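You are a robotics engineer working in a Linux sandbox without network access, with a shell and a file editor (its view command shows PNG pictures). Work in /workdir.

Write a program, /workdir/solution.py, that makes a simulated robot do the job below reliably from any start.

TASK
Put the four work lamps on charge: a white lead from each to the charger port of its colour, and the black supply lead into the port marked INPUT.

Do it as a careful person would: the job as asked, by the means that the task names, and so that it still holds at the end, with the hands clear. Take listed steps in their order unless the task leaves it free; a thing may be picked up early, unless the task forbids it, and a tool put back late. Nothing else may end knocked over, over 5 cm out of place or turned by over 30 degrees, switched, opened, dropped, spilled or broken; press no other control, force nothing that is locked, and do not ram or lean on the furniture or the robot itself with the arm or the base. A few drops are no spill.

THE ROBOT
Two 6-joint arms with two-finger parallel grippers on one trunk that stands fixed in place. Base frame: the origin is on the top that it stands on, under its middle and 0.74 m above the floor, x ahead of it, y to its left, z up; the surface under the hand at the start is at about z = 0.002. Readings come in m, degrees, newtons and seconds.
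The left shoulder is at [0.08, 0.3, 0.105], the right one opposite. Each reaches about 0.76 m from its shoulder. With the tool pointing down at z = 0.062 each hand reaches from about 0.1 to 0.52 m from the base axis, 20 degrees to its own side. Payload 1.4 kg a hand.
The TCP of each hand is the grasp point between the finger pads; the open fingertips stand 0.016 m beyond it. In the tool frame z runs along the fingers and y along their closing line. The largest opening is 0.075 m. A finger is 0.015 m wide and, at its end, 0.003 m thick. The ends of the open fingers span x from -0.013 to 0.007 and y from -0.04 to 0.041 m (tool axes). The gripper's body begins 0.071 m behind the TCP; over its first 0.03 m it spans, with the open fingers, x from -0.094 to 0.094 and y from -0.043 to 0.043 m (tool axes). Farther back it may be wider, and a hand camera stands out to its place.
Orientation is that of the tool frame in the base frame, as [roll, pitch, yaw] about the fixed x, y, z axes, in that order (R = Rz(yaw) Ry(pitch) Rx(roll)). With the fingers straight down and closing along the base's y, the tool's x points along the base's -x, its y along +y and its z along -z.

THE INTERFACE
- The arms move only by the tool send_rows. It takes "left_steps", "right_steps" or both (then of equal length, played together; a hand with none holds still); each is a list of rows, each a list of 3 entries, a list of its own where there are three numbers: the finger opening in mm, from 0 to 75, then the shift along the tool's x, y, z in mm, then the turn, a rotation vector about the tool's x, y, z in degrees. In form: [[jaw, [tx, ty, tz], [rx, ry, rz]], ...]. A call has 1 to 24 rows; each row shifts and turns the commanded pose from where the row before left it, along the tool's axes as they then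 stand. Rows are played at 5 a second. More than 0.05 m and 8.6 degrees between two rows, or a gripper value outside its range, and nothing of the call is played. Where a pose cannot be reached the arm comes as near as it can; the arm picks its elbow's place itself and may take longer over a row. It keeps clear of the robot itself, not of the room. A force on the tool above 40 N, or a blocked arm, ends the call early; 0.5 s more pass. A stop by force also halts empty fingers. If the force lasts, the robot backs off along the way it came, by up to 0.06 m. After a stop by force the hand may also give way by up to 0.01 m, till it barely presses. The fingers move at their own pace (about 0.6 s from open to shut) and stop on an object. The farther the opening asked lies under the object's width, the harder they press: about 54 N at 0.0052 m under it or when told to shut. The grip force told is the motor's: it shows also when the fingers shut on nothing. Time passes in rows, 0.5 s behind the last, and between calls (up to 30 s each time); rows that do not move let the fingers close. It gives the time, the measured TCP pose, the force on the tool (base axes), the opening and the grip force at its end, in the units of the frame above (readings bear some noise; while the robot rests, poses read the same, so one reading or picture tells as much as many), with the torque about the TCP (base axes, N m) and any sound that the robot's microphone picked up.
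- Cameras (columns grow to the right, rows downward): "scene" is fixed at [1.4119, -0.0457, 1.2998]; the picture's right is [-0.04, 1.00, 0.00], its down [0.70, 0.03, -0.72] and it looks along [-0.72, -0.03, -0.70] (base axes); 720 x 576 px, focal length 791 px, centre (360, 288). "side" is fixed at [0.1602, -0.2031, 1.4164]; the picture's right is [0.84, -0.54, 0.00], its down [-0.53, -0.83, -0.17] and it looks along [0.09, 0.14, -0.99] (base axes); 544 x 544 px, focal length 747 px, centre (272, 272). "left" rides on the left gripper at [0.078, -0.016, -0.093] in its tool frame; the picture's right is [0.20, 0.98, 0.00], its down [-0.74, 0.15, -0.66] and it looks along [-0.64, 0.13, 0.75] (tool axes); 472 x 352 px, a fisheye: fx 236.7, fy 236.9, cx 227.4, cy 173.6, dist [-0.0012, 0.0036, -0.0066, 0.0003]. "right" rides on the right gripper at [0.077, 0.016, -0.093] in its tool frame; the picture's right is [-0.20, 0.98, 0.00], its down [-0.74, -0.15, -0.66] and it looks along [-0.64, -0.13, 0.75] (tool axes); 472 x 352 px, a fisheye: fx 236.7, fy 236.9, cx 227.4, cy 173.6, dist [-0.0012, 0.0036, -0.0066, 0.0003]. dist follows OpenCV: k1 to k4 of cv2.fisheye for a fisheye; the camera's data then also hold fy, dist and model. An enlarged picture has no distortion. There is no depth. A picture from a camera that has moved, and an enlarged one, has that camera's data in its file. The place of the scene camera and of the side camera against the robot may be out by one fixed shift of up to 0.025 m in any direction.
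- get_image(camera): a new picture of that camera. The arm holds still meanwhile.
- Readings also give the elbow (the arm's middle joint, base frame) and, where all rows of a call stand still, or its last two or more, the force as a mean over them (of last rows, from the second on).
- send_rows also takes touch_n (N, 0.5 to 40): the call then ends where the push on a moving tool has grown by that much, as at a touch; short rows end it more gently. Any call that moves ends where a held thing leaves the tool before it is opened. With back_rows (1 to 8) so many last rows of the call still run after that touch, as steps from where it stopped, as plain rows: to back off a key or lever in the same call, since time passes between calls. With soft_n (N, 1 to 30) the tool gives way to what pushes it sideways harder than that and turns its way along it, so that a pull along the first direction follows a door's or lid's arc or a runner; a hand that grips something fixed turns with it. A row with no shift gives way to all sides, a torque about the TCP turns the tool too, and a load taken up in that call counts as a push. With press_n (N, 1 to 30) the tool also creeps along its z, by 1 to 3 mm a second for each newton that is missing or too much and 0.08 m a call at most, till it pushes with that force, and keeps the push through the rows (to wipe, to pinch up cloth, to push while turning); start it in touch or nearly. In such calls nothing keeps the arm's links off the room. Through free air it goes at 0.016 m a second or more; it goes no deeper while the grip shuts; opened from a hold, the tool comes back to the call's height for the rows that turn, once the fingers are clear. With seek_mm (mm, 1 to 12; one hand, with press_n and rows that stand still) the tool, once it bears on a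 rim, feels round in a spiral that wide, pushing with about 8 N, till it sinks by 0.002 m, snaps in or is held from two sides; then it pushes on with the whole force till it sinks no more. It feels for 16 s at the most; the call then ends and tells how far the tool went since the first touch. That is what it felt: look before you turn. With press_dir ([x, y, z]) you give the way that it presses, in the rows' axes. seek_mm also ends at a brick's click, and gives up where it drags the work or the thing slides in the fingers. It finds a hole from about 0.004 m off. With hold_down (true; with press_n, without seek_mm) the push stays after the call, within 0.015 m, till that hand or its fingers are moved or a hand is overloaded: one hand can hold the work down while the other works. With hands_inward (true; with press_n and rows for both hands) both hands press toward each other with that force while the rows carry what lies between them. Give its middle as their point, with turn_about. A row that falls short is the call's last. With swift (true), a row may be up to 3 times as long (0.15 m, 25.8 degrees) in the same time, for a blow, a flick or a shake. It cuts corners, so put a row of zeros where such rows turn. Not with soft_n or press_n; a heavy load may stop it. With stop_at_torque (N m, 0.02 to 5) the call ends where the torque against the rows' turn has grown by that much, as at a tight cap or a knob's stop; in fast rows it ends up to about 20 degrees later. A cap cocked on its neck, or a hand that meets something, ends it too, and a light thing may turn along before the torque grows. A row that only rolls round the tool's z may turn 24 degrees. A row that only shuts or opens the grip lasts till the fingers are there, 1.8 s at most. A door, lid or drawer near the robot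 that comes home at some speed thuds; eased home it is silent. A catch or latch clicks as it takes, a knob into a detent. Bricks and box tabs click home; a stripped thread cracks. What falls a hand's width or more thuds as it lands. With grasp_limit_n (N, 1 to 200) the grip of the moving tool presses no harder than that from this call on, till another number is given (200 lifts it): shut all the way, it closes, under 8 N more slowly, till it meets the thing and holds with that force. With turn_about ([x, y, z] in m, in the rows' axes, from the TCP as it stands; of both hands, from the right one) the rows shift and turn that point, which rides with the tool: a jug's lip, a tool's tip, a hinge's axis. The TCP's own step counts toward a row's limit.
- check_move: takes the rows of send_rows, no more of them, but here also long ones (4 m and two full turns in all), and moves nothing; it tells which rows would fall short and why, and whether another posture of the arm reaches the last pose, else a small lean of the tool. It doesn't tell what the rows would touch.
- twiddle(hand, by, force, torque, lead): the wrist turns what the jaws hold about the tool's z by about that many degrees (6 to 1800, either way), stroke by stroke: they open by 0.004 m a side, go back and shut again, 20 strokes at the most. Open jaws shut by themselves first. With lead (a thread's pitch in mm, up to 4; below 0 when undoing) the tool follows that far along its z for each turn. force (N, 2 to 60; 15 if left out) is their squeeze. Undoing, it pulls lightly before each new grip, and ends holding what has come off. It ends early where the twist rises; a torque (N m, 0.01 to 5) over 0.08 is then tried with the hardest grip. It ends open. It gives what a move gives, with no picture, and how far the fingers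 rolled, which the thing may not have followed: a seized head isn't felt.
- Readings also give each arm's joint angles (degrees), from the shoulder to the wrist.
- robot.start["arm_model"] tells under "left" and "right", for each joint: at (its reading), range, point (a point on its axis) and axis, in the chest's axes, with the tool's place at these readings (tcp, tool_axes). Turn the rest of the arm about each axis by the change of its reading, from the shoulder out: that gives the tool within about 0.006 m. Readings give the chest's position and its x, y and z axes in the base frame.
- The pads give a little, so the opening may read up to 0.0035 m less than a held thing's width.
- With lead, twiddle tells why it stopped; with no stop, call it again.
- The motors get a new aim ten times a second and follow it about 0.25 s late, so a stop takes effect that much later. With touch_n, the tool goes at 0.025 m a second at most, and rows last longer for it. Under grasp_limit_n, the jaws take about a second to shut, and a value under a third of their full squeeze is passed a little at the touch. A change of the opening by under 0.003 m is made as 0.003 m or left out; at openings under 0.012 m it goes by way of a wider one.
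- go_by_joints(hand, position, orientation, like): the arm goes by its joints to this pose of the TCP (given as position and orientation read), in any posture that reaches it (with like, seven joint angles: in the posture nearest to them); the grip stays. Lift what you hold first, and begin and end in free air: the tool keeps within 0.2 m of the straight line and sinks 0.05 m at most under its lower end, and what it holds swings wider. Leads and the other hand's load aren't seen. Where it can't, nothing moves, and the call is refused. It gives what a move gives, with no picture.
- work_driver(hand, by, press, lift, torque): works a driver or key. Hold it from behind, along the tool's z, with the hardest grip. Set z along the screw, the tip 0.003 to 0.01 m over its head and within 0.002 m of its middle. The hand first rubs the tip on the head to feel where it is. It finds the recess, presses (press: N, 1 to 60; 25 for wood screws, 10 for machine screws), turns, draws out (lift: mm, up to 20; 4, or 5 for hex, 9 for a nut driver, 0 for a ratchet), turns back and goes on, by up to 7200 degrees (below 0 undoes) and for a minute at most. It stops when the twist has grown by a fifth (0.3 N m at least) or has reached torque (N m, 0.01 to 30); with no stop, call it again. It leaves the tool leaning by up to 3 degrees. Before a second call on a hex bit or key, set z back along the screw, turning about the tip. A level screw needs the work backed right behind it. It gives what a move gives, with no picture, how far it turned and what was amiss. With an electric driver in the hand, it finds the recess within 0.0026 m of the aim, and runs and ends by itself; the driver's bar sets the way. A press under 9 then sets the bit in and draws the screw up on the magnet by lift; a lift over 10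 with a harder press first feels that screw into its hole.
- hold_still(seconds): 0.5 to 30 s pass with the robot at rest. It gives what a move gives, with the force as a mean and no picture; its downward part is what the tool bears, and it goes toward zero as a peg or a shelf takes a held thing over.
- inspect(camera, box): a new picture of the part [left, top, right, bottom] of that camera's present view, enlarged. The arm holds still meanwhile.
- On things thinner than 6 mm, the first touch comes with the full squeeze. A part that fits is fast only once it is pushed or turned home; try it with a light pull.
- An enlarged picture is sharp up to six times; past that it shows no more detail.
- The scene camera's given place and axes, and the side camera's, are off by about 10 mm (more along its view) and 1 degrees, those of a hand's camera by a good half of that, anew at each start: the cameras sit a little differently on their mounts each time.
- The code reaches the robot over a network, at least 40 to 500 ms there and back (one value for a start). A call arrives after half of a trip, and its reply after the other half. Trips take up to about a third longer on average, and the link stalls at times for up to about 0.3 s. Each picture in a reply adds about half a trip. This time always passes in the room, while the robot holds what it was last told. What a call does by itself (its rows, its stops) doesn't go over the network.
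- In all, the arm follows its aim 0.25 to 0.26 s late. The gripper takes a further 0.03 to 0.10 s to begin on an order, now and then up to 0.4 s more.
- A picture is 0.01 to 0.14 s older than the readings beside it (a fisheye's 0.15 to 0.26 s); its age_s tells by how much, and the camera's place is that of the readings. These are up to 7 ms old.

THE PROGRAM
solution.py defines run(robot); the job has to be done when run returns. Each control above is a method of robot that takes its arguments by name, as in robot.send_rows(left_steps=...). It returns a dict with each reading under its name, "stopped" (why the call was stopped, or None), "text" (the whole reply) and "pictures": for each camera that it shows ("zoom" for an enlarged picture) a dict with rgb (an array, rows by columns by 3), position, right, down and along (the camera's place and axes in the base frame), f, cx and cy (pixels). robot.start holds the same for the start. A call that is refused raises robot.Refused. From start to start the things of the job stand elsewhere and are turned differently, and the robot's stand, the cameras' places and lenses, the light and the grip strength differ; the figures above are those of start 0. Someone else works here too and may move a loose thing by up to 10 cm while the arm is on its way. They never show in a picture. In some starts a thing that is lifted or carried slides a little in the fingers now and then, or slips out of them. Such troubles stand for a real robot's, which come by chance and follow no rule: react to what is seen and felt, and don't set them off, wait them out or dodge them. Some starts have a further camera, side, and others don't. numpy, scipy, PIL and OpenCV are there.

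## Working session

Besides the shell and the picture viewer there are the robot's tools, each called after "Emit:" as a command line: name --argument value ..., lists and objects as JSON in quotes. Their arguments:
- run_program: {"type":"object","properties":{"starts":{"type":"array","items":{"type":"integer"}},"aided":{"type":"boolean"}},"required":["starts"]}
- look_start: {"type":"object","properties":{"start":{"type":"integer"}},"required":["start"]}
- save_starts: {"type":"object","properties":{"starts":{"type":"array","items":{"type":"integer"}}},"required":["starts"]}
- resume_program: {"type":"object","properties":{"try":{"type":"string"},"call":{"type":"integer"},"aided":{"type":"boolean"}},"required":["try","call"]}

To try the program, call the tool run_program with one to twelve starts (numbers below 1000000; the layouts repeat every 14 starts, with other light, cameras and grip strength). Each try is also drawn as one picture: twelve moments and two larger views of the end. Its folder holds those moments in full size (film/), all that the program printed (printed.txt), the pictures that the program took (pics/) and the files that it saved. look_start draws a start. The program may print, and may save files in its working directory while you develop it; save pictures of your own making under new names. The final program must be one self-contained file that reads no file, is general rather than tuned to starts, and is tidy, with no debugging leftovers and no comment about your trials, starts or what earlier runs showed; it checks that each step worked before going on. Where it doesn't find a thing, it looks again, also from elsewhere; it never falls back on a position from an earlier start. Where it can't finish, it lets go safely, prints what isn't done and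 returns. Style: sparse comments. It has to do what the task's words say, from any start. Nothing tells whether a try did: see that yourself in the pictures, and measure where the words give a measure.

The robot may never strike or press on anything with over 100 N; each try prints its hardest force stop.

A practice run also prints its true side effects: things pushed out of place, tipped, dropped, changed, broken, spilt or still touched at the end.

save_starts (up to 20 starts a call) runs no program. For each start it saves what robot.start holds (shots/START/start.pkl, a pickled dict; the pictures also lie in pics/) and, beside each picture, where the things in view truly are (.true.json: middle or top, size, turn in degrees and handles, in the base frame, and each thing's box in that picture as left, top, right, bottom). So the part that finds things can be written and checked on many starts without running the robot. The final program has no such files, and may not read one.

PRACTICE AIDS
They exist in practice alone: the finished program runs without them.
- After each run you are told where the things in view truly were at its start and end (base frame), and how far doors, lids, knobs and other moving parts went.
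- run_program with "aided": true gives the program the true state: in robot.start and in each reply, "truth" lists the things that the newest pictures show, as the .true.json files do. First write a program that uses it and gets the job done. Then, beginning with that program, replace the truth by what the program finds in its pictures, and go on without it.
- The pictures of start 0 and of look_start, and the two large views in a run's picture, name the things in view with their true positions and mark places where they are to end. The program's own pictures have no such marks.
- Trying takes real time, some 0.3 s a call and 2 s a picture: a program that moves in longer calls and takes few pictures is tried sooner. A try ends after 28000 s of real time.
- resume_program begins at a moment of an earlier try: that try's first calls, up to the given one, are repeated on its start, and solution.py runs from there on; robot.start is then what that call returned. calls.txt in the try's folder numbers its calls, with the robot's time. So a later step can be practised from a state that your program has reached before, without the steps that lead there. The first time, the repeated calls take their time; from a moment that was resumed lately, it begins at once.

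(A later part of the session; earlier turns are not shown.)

```bash
cd /workdir && ls && ls src runs && wc -l src/*.py && cat build.py && cat src/p0.py src/p1.py src/p2.py
```

```text
X2.pkl
__pycache__
build.py
cal.py
camcal.pkl
dev.py
dv.py
e1.py
e2.py
fing.pkl
fm.pkl
kin.py
mont.py
old
pics
runs
shots
solution.py
src
start0
t10.py
t11.py
t12.py
t13.py
t14.py
t15.py
t16.py
t17.py
t18.py
t19.py
v
vw.py
runs:
002_start2
003_start2
004_start2
005_start2
006_start2
007_start1
007_start12
007_start8
008_start11
008_start12
008_start3
009_start10
009_start2
009_start7
010_start2
011_start2
012_start2
013_start2

src:
p0.py
p1.py
p2.py
p3.py
p4.py
p5.py
p7.py
   14 src/p0.py
   98 src/p1.py
  189 src/p2.py
   53 src/p3.py
  181 src/p4.py
  128 src/p5.py
  148 src/p7.py
  811 total
import glob,sys
s=''.join(open(f).read() for f in sorted(glob.glob('/workdir/src/p*.py')))
if len(sys.argv)>1 and sys.argv[1]=='final':
    s=''.join(l for l in s.splitlines(True) if not l.rstrip().endswith('#D'))
elif len(sys.argv)>1: s+='\n'+open(sys.argv[1]).read()
compile(s,'s','exec')
open('/workdir/solution.py','w').write(s.rstrip()+'\n')
import pickle, sys, traceback, time  #D
KEPT = []; LOGS = []; NOTE = ['']; ARMS = {}  #D
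def log(*a, lv=1):  #D
    import numpy as np  #D
    with np.printoptions(precision=2, suppress=True, linewidth=250):  #D
        t = max([x.reply['t'] for x in ARMS.values()] or [0])  #D
        s = '%6.1f ' % t + ' '.join(('%.3g' % x if isinstance(x, float) else str(x)) for x in a)  #D
    with open('log.txt', 'a') as f: f.write(('   ' if lv > 1 else '') + s + '\n')  #D
def keep(arm, view, pic, box):  #D
    import os  #D
    os.makedirs('k', exist_ok=True); n = len(KEPT); KEPT.append(0); ARMS[arm.side] = arm  #D
    who = '/'.join(f.name for f in traceback.extract_stack()[-5:-2])  #D
    pickle.dump(dict(pic=dict(pic), pose=view.pose, side=arm.side, mount=arm.mount, nominal=arm.nominal, read=arm.read, q=arm.q, gap=arm.gap, box=box, who=who, note=NOTE[0], t=arm.reply['t']), open('k/%03d.pkl' % n, 'wb'))  #D
    log('pic', n, arm.side, who, lv=2)  #D
"""Plugs the four work lamps and the supply lead into the charger."""
import functools
import itertools

import cv2
import numpy as np
from scipy import ndimage
from scipy.spatial.transform import Rotation

MM = 1e-3
TABLE_Z, TOP_Z = 2 * MM, 54 * MM
DOWN = np.diag([-1.0, 1.0, -1.0])
EX, EY, EZ = np.eye(3)


# ---------------------------------------------------------------- geometry

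def rotv(v):
    return cv2.Rodrigues(np.asarray(v, float))[0]


def logr(R):
    return Rotation.from_matrix(R).as_rotvec()


def yawed(angle):
    return rotv(EZ * angle)


def frame(R=np.eye(3), p=(0, 0, 0)):
    M = np.eye(4)
    M[:3, :3], M[:3, 3] = R, p
    return M


def shift(x=0.0, y=0.0, z=0.0):
    return frame(p=(x, y, z))


def inv(M):
    return frame(M[:3, :3].T, -M[:3, :3].T @ M[:3, 3])


def apply(M, P):
    return np.asarray(P, float) @ M[:3, :3].T + M[:3, 3]


def nudge(M, x):
    """M turned by x[:3] and shifted by x[3:] in its own axes."""
    return M @ frame(rotv(x[:3]), x[3:])


def offset(A, B):
    D = inv(A) @ B
    return np.r_[logr(D[:3, :3]), D[:3, 3]]


def heading(M):
    return np.arctan2(M[1, 0], M[0, 0])


def level(M, z):
    return frame(yawed(heading(M)), (M[0, 3], M[1, 3], z))


def unit(v):
    v = np.asarray(v, float)
    return v / (np.linalg.norm(v, axis=-1, keepdims=True) + 1e-12)


def dist(a, b):
    return np.linalg.norm(np.asarray(a) - np.asarray(b), axis=-1)


def wrap(a):
    return (a + np.pi) % (2 * np.pi) - np.pi


def line(a, b, n):
    """n samples of a straight edge given in mm: rows of point and direction."""
    a, b = np.array(a, float) * MM, np.array(b, float) * MM
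    s = (np.arange(n)[:, None] + 0.5) / n
    return np.hstack([a + s * (b - a), np.tile(unit(b - a), (n, 1))])


def within(polygon, points, margin=0.0):
    """Whether points lie in a convex polygon, as cv2.convexHull orders it."""
    inside = True
    for corner, side in zip(polygon, unit(np.roll(polygon, -1, 0) - polygon)):
        inside = inside & (side[0] * (points[..., 1] - corner[1]) - side[1] * (points[..., 0] - corner[0]) > -margin)
    return inside


def patch(M, x, y, z=0.0):
    """Corners of a rectangle of a frame, given by its ranges in mm."""
    return apply(M, np.array([(a, b, z) for a in x for b in y]) * MM)


# ---------------------------------------------------------------- pictures

def told_pose(pic):
    axes = np.array([pic["right"], pic["down"], pic["along"]], float).T
    return frame(Rotation.from_matrix(axes).as_matrix(), pic["position"])


class Lens:
    """Chooses boxes in a fisheye picture; an enlargement shows the square round a box's undistorted corners."""

    def __init__(self, pic):
        rows, cols = np.shape(pic["rgb"])[:2]
        u, half, top, tall = np.meshgrid(np.arange(40, cols - 39, 6), np.arange(30, cols // 2, 5),
                                         np.arange(0, rows // 2, 6), (0.25, 0.6, 1.0))
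        boxes = np.stack([u - half, top, u + half, top + 2 * half * tall], -1).reshape(-1, 4).astype(int)
        d = (boxes[:, [[0, 1], [2, 1], [0, 3], [2, 3]]] - (pic["cx"], pic["cy"])) / pic["f"]
        angle = np.linalg.norm(d, axis=-1, keepdims=True) + 1e-9
        valid = (angle.max((1, 2)) < 1.04) & (boxes[:, 0] >= 0) & (boxes[:, 2] <= cols) & (boxes[:, 3] <= rows)
        flat = (d / angle * np.tan(angle))[valid]
        self.boxes, self.middle = boxes[valid], (flat.max(1) + flat.min(1)) / 2
        self.half = (flat.max(1) - flat.min(1)).max(1) / 2

    def box(self, P):
        flat = P[:, :2] / np.maximum(P[:, 2:], 0.3 * np.linalg.norm(P, axis=1, keepdims=True))
        beyond = np.abs(flat - self.middle[:, None]).max(-1) - 0.97 * self.half[:, None]
        return self.boxes[np.argmin(self.half + 12 * np.clip(beyond, 0, None).mean(1))].tolist()


class View:
    """An enlarged picture; pose is the camera's place in the base frame."""

    def __init__(self, pic, pose):
        self.rgb = np.asarray(pic["rgb"])[..., :3].astype(np.float32)
        self.f = float(pic["f"])
        self.c = np.array([pic["cx"], pic["cy"]], float) - 0.5
        self.pose = pose
        self.size = np.array(self.rgb.shape[1::-1])
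        self.smooth = cv2.GaussianBlur(self.rgb, (0, 0), 0.8)
        self.covers = []

    def slopes(self):
        """Colour gradients with soft shading taken out, in percent of the brightness."""
        broad = cv2.GaussianBlur(self.rgb, (0, 0), 3.5)
        fine = (self.smooth - 0.7 * broad).astype(np.float32)
        return [np.gradient(fine, axis=k) * 100 / (broad.mean(2, keepdims=True) + 30) for k in (1, 0)]

    def project(self, P):
        return self.c + self.f * P[..., :2] / np.maximum(P[..., 2:], 1e-3)

    def inside(self, uv, margin=2):
        return ((uv >= margin) & (uv <= self.size - 1 - margin)).all(-1)

    def sees(self, P):
        """Whether points in the camera's frame are in the picture and clear of the fingers."""
        seen = self.inside(self.project(P)) & (P[..., 2] > 0.01)
        for cover in self.covers:
            seen &= ~within(cover, P[..., :2] / np.maximum(P[..., 2:], 1e-3), 0.003)
        return seen

    def sample(self, uv, img=None):
        img = self.smooth if img is None else img
        m = uv.reshape(-1, uv.shape[-2], 2).astype(np.float32)
        out = cv2.remap(img, m, None, cv2.INTER_LINEAR, borderMode=cv2.BORDER_REPLICATE)
        return out.reshape(uv.shape[:-1] + img.shape[2:])

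    def trace(self, M, edges):
        """Pixels and picture normals of edge samples whose frame lies at M in the camera's."""
        uv = self.project(apply(M, edges[:, :3]))
        t = unit(self.project(apply(M, edges[:, :3] + 1e-4 * edges[:, 3:6])) - uv)
        return uv, t[:, ::-1] * [1, -1]

    def search(self, uv, normal, reach, strength):
        """Finds the best step along each normal; strength scores the colour gradients."""
        s = np.arange(-reach - 1.0, reach + 1.1, 0.5)
        along = normal[:, ::-1] * [-1, 1]
        pts = uv[:, None] + s[:, None] * normal[:, None]
        prof = sum(self.sample(pts + k * along[:, None]) for k in (-2, -1, 0, 1, 2)) / 5
        score = strength(prof[:, 2:] - prof[:, :-2]) * 100 / (prof.mean((1, 2))[:, None] + 30)
        s = s[1:-1]
        peak = (score[:, 1:-1] >= score[:, :-2]) & (score[:, 1:-1] > score[:, 2:])
        merit = np.sqrt(np.clip(score[:, 1:-1], 0, None)) * peak / (1 + (s[1:-1] / reach) ** 2)
        k, i = merit.argmax(1) + 1, np.arange(len(uv))
        a, b, c = score[i, k - 1], score[i, k], score[i, k + 1]
        d = s[k] + 0.25 * (a - c) / np.minimum(a - 2 * b + c, -1e-6)
        found = uv + np.clip(d, -reach, reach)[:, None] * normal
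        return found, np.where(self.inside(found, 3) & (merit.max(1) > 0), b, 0.0)


def fit_edges(M, parts, reaches, prior, bleed=0.5):
    """Fits a pose in the camera's frame to edges; gives the pose and each sample's error in pixels.

    parts(M) lists (view, edges, strength). Blur shifts edges, so each part may swell by about bleed pixels."""
    steps = np.eye(6) * 1e-6
    for reach in reaches:
        hits = []
        for view, edges, strength in parts(M):
            edges = edges[view.sees(apply(M, edges[:, :3]))]
            if len(edges):
                uv, normal = view.trace(M, edges)
                hits.append((view, edges[:, :3], normal, *view.search(uv, normal, reach, strength)))
        if not hits:
            return M, np.full(1, np.inf)
        trust = np.clip(np.concatenate([hit[4] for hit in hits]) / 3 - 0.3, 0, 1)
        member = np.repeat(np.eye(len(hits)), [len(hit[1]) for hit in hits], 0)
        scale, swell = max(0.5, reach / 5), np.zeros(len(hits))

        def errors(M):
            pixels = [((view.project(apply(M, P)) - found) * normal).sum(1) for view, P, normal, found, _ in hits]
            return np.concatenate([np.concatenate(pixels) + member @ swell, prior(M), swell / bleed])

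        for _ in range(4):
            r = errors(M)
            J = np.array([(errors(nudge(M, step)) - r) * 1e6 for step in steps]).T
            pad = np.zeros((len(r) - len(trust) - len(hits), len(hits)))
            J = np.hstack([J, np.vstack([member, pad, np.eye(len(hits)) / bleed])])
            w = np.ones(len(r))
            w[:len(trust)] = trust / (scale ** 2 + r[:len(trust)] ** 2)
            x = -np.linalg.solve(J.T @ (J * w[:, None]), J.T @ (r * w))
            M, swell = nudge(M, x[:6]), swell + x[6:]
    return M, np.where(trust > 0.2, np.abs(errors(M)[:len(trust)]), np.inf)


def vote(view, M, edges, moves):
    """Of many small moves of a pose, the one that lays the edges best on sharp steps, and its score."""
    edges = edges[view.sees(apply(M, edges[:, :3]))]
    if not len(edges):
        return M, 0.0
    P, normal = edges[:, :3], view.trace(M, edges)[1]
    uv = view.project(apply(M, P + moves[:, None, 3:] + np.cross(moves[:, None, :3], P)))
    gradient = sum(view.sample(uv, slope) * normal[:, k, None] for k, slope in enumerate(view.slopes))
    score = np.sqrt(np.minimum(differs(gradient), 12)).mean(1)
    return nudge(M, moves[score.argmax()]), float(score.max())


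def brighter(gradient):
    return gradient.mean(-1)


def differs(gradient):
    grey = gradient.mean(-1)
    return np.sqrt(grey ** 2 + 2 * ((gradient - grey[..., None]) ** 2).sum(-1))


class Map:
    """A picture laid onto a level plane; rows run along x, columns along y."""

    def __init__(self, view, x, y, z, cell):
        grid = np.meshgrid(np.arange(x[0], x[1], cell), np.arange(y[0], y[1], cell), indexing="ij")
        self.points, self.cell = np.stack([*grid, np.full_like(grid[0], z)], -1), cell
        P = apply(inv(view.pose), self.points)
        self.rgb, self.seen = view.sample(view.project(P), view.rgb), view.sees(P)

    def sweep(self, layers, angles, score, apart):
        """Best places and headings by score(box); box gives a layer's mean over a patch (mm) and its share seen."""
        rows, cols = self.seen.shape
        size = int(np.hypot(rows, cols)) + 2
        seen = self.seen.astype(np.float32)
        best, facing = np.full((rows, cols), -np.inf, np.float32), np.zeros((rows, cols))
        for angle in angles:
            A = cv2.getRotationMatrix2D(((cols - 1) / 2, (rows - 1) / 2), -np.degrees(angle), 1)
            A[:, 2] += (size - cols) / 2, (size - rows) / 2
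            turned = [cv2.warpAffine(layer * seen, A, (size, size)) for layer in [*layers, seen]]
            memory = {}

            def mean(k, shape):
                if (k, shape) not in memory:
                    memory[k, shape] = cv2.blur(turned[k], shape, borderType=cv2.BORDER_CONSTANT)
                return memory[k, shape]

            def box(k, x, y, length, width):
                shape = tuple(2 * int(v * MM / self.cell / 2) + 1 for v in (width, length))
                B = A + [[0, 0, y * MM / self.cell], [0, 0, x * MM / self.cell]]
                total, share = (cv2.warpAffine(mean(i, shape), B, (cols, rows), flags=cv2.WARP_INVERSE_MAP | 1)
                                for i in (k, len(layers)))
                return total / np.maximum(share, 1e-3), share

            value = score(box)
            facing[value > best] = angle
            best = np.maximum(best, value)
        peaks = np.argwhere((best == ndimage.maximum_filter(best, 2 * int(apart / self.cell) + 1)) & (best > 0))
        found = [(float(best[i, j]), frame(yawed(facing[i, j]), self.points[i, j])) for i, j in peaks]
        return sorted(found, key=lambda f: -f[0])


def around(p, radius):
    return (p[0] - radius, p[0] + radius), (p[1] - radius, p[1] + radius)
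```

```bash
cd /workdir && cat src/p3.py src/p4.py src/p5.py
```

```text
# ---------------------------------------------------------------- fingers

TIP_Z = 16 * MM
FINGER_EDGES = [((5.85, 3.5, 11.94), (5.75, 7.34, -9.75), 16), ((5.73, 8.39, -13.43), (5.6, 15.54, -30.38), 20),
                ((5.67, 1.06, 15.8), (5.67, 1.74, 15.8), 2), ((-35.83, 1.21, -17.68), (-12.57, -0.25, 6.66), 16)]


def finger_edges(gap):
    """Outline of both fingers in the tool frame; the inner edges show only when well open."""
    out = []
    for side in (-1, 1):
        for a, b, n in FINGER_EDGES[:4 if gap > 0.04 else 3]:
            a, b = (np.array([x, side * (gap / MM / 2 + y), z]) for x, y, z in (a, b))
            out.append(line(a, b, n) * [1, 1, 1, side, side, side])
    return np.vstack(out)


def finger_covers(mount, gap):
    """What the fingers hide, as polygons on the camera's unit plane."""
    pieces = [[(6, 0, 16), (6, 3, 16), (-4, 0, 16), (6, 8, -12), (6, 0, -12), (-30, 0, -12)],
              [(6, 8, -11), (6, 0, -11), (-30, 0, -11), (6, 32, -68), (6, 0, -68), (-80, 0, -68), (-80, 32, -68)]]
    covers = []
    for side, piece in itertools.product((-1, 1), pieces):
        P = apply(inv(mount), (np.array(piece) * MM + EY * gap / 2) * [1, side, 1])
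        covers.append(cv2.convexHull((P[:, :2] / P[:, 2:]).astype(np.float32))[:, 0])
    return covers


def find_mount(shots, nominal):
    """The camera's pose in the tool frame, from pictures of the fingers at known openings."""
    models = [(view, finger_edges(gap), brighter) for view, gap in shots]
    shades = [cv2.GaussianBlur(np.log(view.rgb.mean(2) + 10), (0, 0), 2.5) for view, _ in shots]
    span = np.arange(-120, 121, 3.0)
    grid = np.stack(np.meshgrid(span, span), -1).reshape(-1, 1, 2)
    start, tries = inv(nominal), []
    for depth in np.arange(-24, 25, 6) * MM:
        M, score = shift(z=depth) @ start, 0
        for (view, edges, _), shade in zip(models, shades):
            uv, n = view.trace(M, edges)
            step = view.sample(uv + 6 * n + grid, shade) - view.sample(uv - 6 * n + grid, shade)
            score = score + np.clip(step, -0.4, 0.4).sum(1)
        move = grid[score.argmax(), 0] / view.f * apply(M, (0, 0, 0.005))[2]
        tries.append((score.max(), shift(*move) @ M))

    def prior(M):
        return offset(nominal, inv(M)) / [0.012, 0.012, 0.012, 0.008, 0.008, 0.012]

    fits = [fit_edges(M, lambda M: models, (16, 12, 8, 5, 3, 3), prior)
            for _, M in sorted(tries, key=lambda t: -t[0])[:3]]
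    M, error = max(fits, key=lambda fit: (fit[1] < 0.7).sum())
    return inv(M), (error < 0.7).sum() / max(np.isfinite(error).sum(), 0.5 * len(error))


# ---------------------------------------------------------------- plugs
# A plug's frame lies in the middle of its shoulder, x out of the tip, z up.

def ring(x, r, n=24):
    a = np.arange(n) * 2 * np.pi / n
    return np.c_[np.full(n, x), r * np.cos(a), r * np.sin(a)]


def slab(x, w, h):
    return np.array([(x, a * w, b * h) for a in (-1, 1) for b in (-1, 1)], float)


def rounded_box(x0, x1, w, h, r):
    turns = [unit(d) for d in itertools.product((0, 0.5, 1), repeat=3) if max(d) == 1]
    return np.array([(x, a * (w - r), b * (h - r)) + r * d * (s, a, b) for x, s in ((x0 + r, -1), (x1 - r, 1))
                     for a in (-1, 1) for b in (-1, 1) for d in turns])


def arc(x, r, a0, a1, n):
    a = np.radians(np.linspace(a0, a1, n))
    return np.c_[np.full(n, x * MM), r * MM * np.sin(a), r * MM * np.cos(a), np.zeros(n), np.cos(a), -np.sin(a)]


class Shape:
    def __init__(self, width, height, reach, body, tip, creases):
        self.width, self.height, self.reach = width * MM, height * MM, reach * MM
        self.body, self.tip, self.creases = np.vstack(body) * MM, np.vstack(tip) * MM, np.vstack(creases)


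FLAT = Shape(16, 9, 9, [rounded_box(-28, 0, 8, 4.5, 1.5)], [slab(0, 6, 2.25), slab(7, 6, 2.25), slab(9, 5.2, 1.2)],
             [line((0, -5.5, 2.25), (0, 5.5, 2.25), 12), line((9, -4.7, 1.2), (9, 4.7, 1.2), 10)])
ROUND = Shape(10, 10, 9.5, [ring(-28, 4.2), ring(-27.2, 5), ring(-0.8, 5), ring(0, 4.2)],
              [ring(0, 2.75), ring(7.5, 2.75), ring(9.5, 1.5)],
              [arc(0, 2.75, -65, 65, 7), arc(9.5, 1.5, -60, 60, 5), arc(0, 4.2, -70, 70, 9), arc(-0.8, 5, -70, 70, 9)])
SHAPES = {"flat": FLAT, "round": ROUND, "black": ROUND}


def outline(view, M, points, spacing):
    """Edge samples round a convex part's silhouette, normals outward, and the silhouette itself."""
    uv = view.project(apply(M, points)).astype(np.float32)
    hull = cv2.convexHull(uv, returnPoints=False)[:, 0]
    a, b = points[hull], points[np.roll(hull, -1)]
    run = np.r_[0, np.cumsum(dist(uv[hull], uv[np.roll(hull, -1)]))]
    s = np.arange(spacing / 2, run[-1], spacing)
    k = np.searchsorted(run, s) - 1
    t = ((s - run[k]) / (run[k + 1] - run[k]))[:, None]
    return np.hstack([a[k] + t * (b[k] - a[k]), unit(b[k] - a[k])]), uv[hull]


def plug_parts(view, M, kind, back=-1.0):
    """The plug's visible edges ahead of x = back."""
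    shape = SHAPES[kind]
    px = view.f / M[2, 3] * MM
    body, body_hull = outline(view, M, shape.body, max(2.0, 0.8 * px))
    tip, tip_hull = outline(view, M, shape.tip, max(2.0, 0.8 * px))
    body = body[(body[:, 0] > back) & ((body[:, 0] > -26 * MM) | (np.abs(body[:, 1]) > 3.5 * MM))]
    body = body[~within(tip_hull, view.project(apply(M, body[:, :3])), 0.3 * px)]
    tip = tip[tip[:, 0] > 0.6 * MM]
    if inv(M)[0, 3] > 0.02 and px > 4:
        tip = np.vstack([tip, shape.creases])
    else:
        tip = tip[~within(body_hull, view.project(apply(M, tip[:, :3])))]
    return [(view, body, differs), (view, tip, differs)]


def lying(view, guess, loose=1.0):
    """A prior for a plug on the table."""
    return lambda M: offset(guess, view.pose @ M) / [0.02, 0.02 * loose, 0.3, 0.005, 0.005, 0.002 * loose]


def spread(*limits_and_counts):
    axes = [np.linspace(-limit, limit, n) for limit, n in limits_and_counts]
    return [g.ravel() for g in np.meshgrid(*axes)]


def all_edges(parts):
    return np.vstack([edges for _, edges, _ in parts])


def fit_plug(view, guess, kind, loose=1.0):
    """The pose of a lying plug near the guess and the share of its outline that was found."""
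    M = inv(view.pose) @ guess
    px = view.f / np.linalg.norm(M[:3, 3]) * MM
    n = 2 * int(np.clip(1.6 * px, 3, 7)) + 1
    along, front, rear = spread((4 * MM, n + 2), (3 * MM, n), (3 * MM, n))
    moves = np.c_[0 * along, 0 * along, (front - rear) / 0.028, along, front, 0 * along]
    M = vote(view, M, all_edges(plug_parts(view, M, kind)), moves)[0]
    reaches = np.clip(np.round(np.array([0.9, 0.7, 0.5]) * px), 2, 8)
    M, error = fit_edges(M, lambda M: plug_parts(view, M, kind), reaches, lying(view, guess, loose), 0.3)
    return view.pose @ M, (error < max(0.5, 0.25 * px)).sum() / max(len(error), 30)


def likeness(view, plug, kind):
    """How far the patches round a fitted plug look as they should: body and tail stand out, the rest is table."""
    shape, M = SHAPES[kind], inv(view.pose) @ plug
    x, y = np.meshgrid(np.arange(-48.0, 25), np.arange(-16.0, 17))
    P = apply(M, np.stack([x, y, 0 * x], -1) * MM)
    uv, seen, px = view.project(P), view.sees(P), view.f / np.linalg.norm(M[:3, 3]) * MM
    tone = np.log(view.sample(uv).mean(-1) + 12) * (-1 if kind == "black" else 1)
    hull, tip = (outline(view, M, points, 9.0)[1] for points in (shape.body, shape.tip))
    out = ~within(hull, uv, 1.2 * px) & ~within(tip, uv, 1.5 * px) & seen
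    body = within(hull, uv, -1.2 * px) & ~within(tip, uv, px) & seen
    flank = out & (x > -28) & (x < 0) & within(hull, uv, 5 * px)
    if body.sum() < 100 or flank.sum() < 60:
        return -1.0
    ground, lit = np.percentile(tone[flank], 30), np.median(tone[body])
    if lit - ground < 0.1:
        return -1.0
    on = np.clip((tone - ground) / (lit - ground) * 2 - 0.5, 0, 1)

    def share(patch, otherwise):
        return on[patch].mean() if patch.sum() > 8 else otherwise

    corners = min(share(out & (x < -31) & (x > -44) & (side * y >= 4) & (side * y <= 7), 0.3) for side in (-1, 1))
    tail = share(out & (x < -29) & (x > -38) & (np.abs(y) <= 1), 0.5)
    ahead = share(out & (x > 9) & (np.abs(y) <= 4), 0.3)
    beside = share(out & (x > 1) & (x < 9) & (np.abs(y) <= shape.width / MM / 2 + 1), 0.3)
    return share(body, 0) + 0.6 * tail - share(flank, 1) - 0.6 * (corners + ahead) - 0.3 * beside - 0.6


def find_plugs(view, x, y, kinds=("flat", "round", "black")):
    """Plugs lying in this part of the table, as (merit, kind, pose), best first."""
    top = Map(view, x, y, 8 * MM, 1.25 * MM)
    grey = np.log(top.rgb.mean(2) + 12)
    vivid = (top.rgb.max(2) - top.rgb.min(2)) / (top.rgb.max(2) + 20)
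    found = []
    for kind in kinds:
        half, sign = SHAPES[kind].width / MM / 2, -1 if kind == "black" else 1

        def score(box):
            quarters = [box(0, dx, dy * (half - 2.3), 10, 3) for dx in (-7, 7) for dy in (-1, 1)]
            inner = np.min([value for value, _ in quarters], 0)
            sides = np.sort([box(0, dx, dy * (half + 5), 10, 3)[0] for dx in (-7, 7) for dy in (-1, 1)], 0)[2]
            ends = np.max([np.minimum(box(0, dx, -5.5, 5, 3)[0], box(0, dx, 5.5, 5, 3)[0]) for dx in (-23, 23)], 0)
            clear = (np.min([share for _, share in quarters], 0) > 0.9) & (box(1, 0, 0, 24, 6)[0] < 0.33)
            return np.where(clear, inner - np.maximum(sides, ends) - 0.06, 0).astype(np.float32)

        for _, middle in top.sweep([sign * grey, vivid], np.radians(np.arange(0, 180, 9)), score, 0.01)[:10]:
            middle[2, 3] = TABLE_Z + SHAPES[kind].height / 2
            for turn in (0, np.pi):
                guess = middle @ frame(yawed(turn)) @ shift(14 * MM)
                if likeness(view, guess, kind) > -0.6:
                    M, share = fit_plug(view, guess, kind)
                    found.append((share + likeness(view, M, kind), kind, M))
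    kept = []
    for item in sorted(found, key=lambda f: -f[0]):
        if item[0] > 0.5 and all(dist(middle_of(item[2]), middle_of(other[2])) > 0.011 for other in kept):
            kept.append(item)
    return kept


def middle_of(plug):
    return apply(plug, (-14 * MM, 0, 0))


HELD = frame(np.diag([1.0, -1.0, -1.0]))
GRIP_BACK = 17 * MM


def usual_hold(kind):
    """Where a plug sits in the tool frame when it was pinched with the fingertips on the table."""
    return shift(GRIP_BACK, 0, TIP_Z - SHAPES[kind].height / 2) @ HELD


def fit_held(view, mount, kind, guess, play):
    """The pose of a held plug in the tool frame, and the share of its edges that was found."""
    eye = inv(mount)

    def parts(M):
        return plug_parts(view, M, kind, max(-12 * MM, 11 * MM - (mount @ M)[0, 3]))

    def prior(M):
        return offset(guess, mount @ M) / [0.01, 0.04, 0.012, 0.006, 0.0003, play]

    along, down, pitch = spread((9 * MM, 91), (4 * MM, 5), (0.16, 5))
    M = eye @ guess
    M = vote(view, M, all_edges(parts(M)), np.c_[0 * along, pitch, 0 * along, along, 0 * along, down])[0]
    M, error = fit_edges(M, parts, (8, 5, 3, 3), prior, 0.3)
    return mount @ M, (error < 1.2).mean()


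# ---------------------------------------------------------------- lamps and charger
# Their frames lie on top, x toward the side with the ports.


LABELS = (-64, -32, 32, 64)
HUES = {"red": 0, "yellow": 48, "green": 130, "blue": 222}
LAMP_PORT = frame(yawed(np.pi), (35 * MM, 0, -26.1 * MM))
CHARGER_PORT = frame(yawed(np.pi), (13.4 * MM, 0, -26 * MM))


def rectangle(x, y, length, width, n, cut=2.5):
    a, b = length / 2, width / 2
    ends = [((a, cut - b), (a, b - cut)), ((a - cut, b), (cut - a, b)),
            ((-a, b - cut), (-a, cut - b)), ((cut - a, -b), (a - cut, -b))]
    return np.vstack([line((x + q[0], y + q[1], 0), (x + p[0], y + p[1], 0), n) for p, q in ends])


def dot(x, y, r):
    a = np.arange(8) * np.pi / 4
    return np.c_[(x + r * np.cos(a)) * MM, (y + r * np.sin(a)) * MM, 0 * a, np.sin(a), -np.cos(a), 0 * a]


PANEL = rectangle(0, 0, 50.3, 70.3, 24)
LEDS = np.vstack([dot((i - 1.5) * 11.333, (j - 2.5) * 10.625, 1.6) for i in range(4) for j in range(6)])
LABEL_EDGES = [rectangle(0, y, 19.8, 28, 16).reshape(2, 2, 16, 6)[:, k].reshape(-1, 6) for y in LABELS for k in (0, 1)]


def leaves_white(gradient):
    return -gradient.min(-1)


def enters_white(gradient):
    return gradient.max(-1)


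def leaves_yellow(gradient):
    return gradient[..., 2] - gradient[..., :2].mean(-1)


def colour_at(view, M, points):
    """The name of the colour that a view shows at these points (mm) of a frame, or None."""
    P = apply(inv(view.pose) @ M, np.array(points) * MM)
    P = P[view.sees(P)]
    if len(P) < len(points) / 3:
        return None
    hsv = cv2.cvtColor(view.sample(view.project(P)[None]) / 255, cv2.COLOR_RGB2HSV)[0]
    votes = {name: hsv[np.abs(wrap(np.radians(hsv[:, 0] - hue))) < (0.42 if hue < 60 else 0.75), 1]
             for name, hue in HUES.items()}
    name = max(votes, key=lambda n: votes[n].sum())
    return name if (votes[name] > 0.25).sum() > 0.4 * len(P) else None


def upright(view, guess):
    """A loose prior that keeps a fitted top about level and at its height."""
    return lambda M: offset(guess, view.pose @ M) / [0.06, 0.06, 1, 0.1, 0.1, 0.008]


def reach_px(view, M, length):
    ends = view.project(apply(M, np.array([[0, 0, 0], [0, length, 0]])))
    return float(np.clip(np.round(dist(*ends)), 3, 25))


def fit_lamp(view, guess):
    M = inv(view.pose) @ guess
    wide, prior = reach_px(view, M, 6 * MM), upright(view, guess)
    panel = [(view, PANEL, leaves_white)]
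    M, error = fit_edges(M, lambda M: panel, (wide, wide, wide // 2 + 1, 3), prior)
    if wide >= 9:
        M, error = fit_edges(M, lambda M: panel + [(view, LEDS, leaves_yellow)], (3, 2, 2), prior)
    good = (error < 1).sum() > 0.6 * len(error) and len(error) > (130 if wide >= 9 else 60)
    return view.pose @ M if good else None


def find_lamps(view, x, y):
    """Lamps whose light panel shows in this part of the table, as (colour, pose)."""
    top = Map(view, x, y, TOP_Z, 1.5 * MM)

    def score(box):
        inner, share = box(0, 0, 0, 46, 66)
        value, sides = np.where(share > 0.55, 3.0, 0), 0
        for dx, dy, length, width in ((29, 0, 5, 60), (-29, 0, 5, 60), (0, 39, 40, 5), (0, -39, 40, 5)):
            rim, seen = box(0, dx, dy, length, width)
            value, sides = np.minimum(value, np.where(seen > 0.25, inner - rim, 3)), sides + (seen > 0.25)
        return np.where(sides >= 3, value + 0.2 * sides - 1.2, 0).astype(np.float32)

    found = []
    rim = rectangle(0, 0, 60, 79, 8, 6)[:, :3] / MM
    for _, guess in top.sweep([np.log(top.rgb.min(2) + 25)], np.radians(np.arange(-48, 49, 4)), score, 0.04)[:6]:
        M = fit_lamp(view, guess)
        colour = None if M is None else colour_at(view, M, rim)
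        if colour and abs(M[2, 3] - TOP_Z) < 0.025 and M[2, 2] > 0.97:
            found.append((colour, M))
    return found


def label_colours(view, M):
    return [colour_at(view, M, [(x, y + dy, 0) for x in (-5, 0, 5) for dy in (-8, 0, 8)]) for y in LABELS]


def find_charger(view, x, y, colours=None):
    """The charger's pose by its row of labels. Once their colours are known, two of them are enough."""
    top = Map(view, x, y, TOP_Z, 1.5 * MM)
    vivid = (top.rgb.max(2) - top.rgb.min(2)) / (top.rgb.max(2) + 20)

    def score(box):
        value, count = 0, 0
        for y in LABELS:
            label, share = box(0, 0, y, 16, 24)
            ground = np.maximum(box(0, -14, y, 6, 24)[0], box(0, 0, y - 18 * np.sign(y) * (1 if abs(y) < 40 else -1), 16, 5)[0])
            value, count = value + (share > 0.5) * (np.minimum(label - ground, 0.6) - 0.2), count + (share > 0.5)
        return np.where(count >= (2 if colours else 4), value, 0).astype(np.float32)

    for _, guess in top.sweep([vivid], np.radians(np.arange(-16, 17, 2)), score, 0.02)[:4]:
        M = inv(view.pose) @ guess
        wide = reach_px(view, M, 3.5 * MM)
        M, error = fit_edges(M, lambda M: [(view, edges, enters_white) for edges in LABEL_EDGES],
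                             (wide, wide, wide // 2 + 1, 3, 2), upright(view, guess), 1.0)
        seen = label_colours(view, view.pose @ M)
        if colours:
            same = [a == b for a, b in zip(seen, colours) if a]
            right = len(same) >= 2 and all(same)
        else:
            right = len(set(seen) - {None}) == 4
        if right and (error < 1).sum() > max(90, 0.6 * len(error)):
            return view.pose @ M, seen
    return None, None
```

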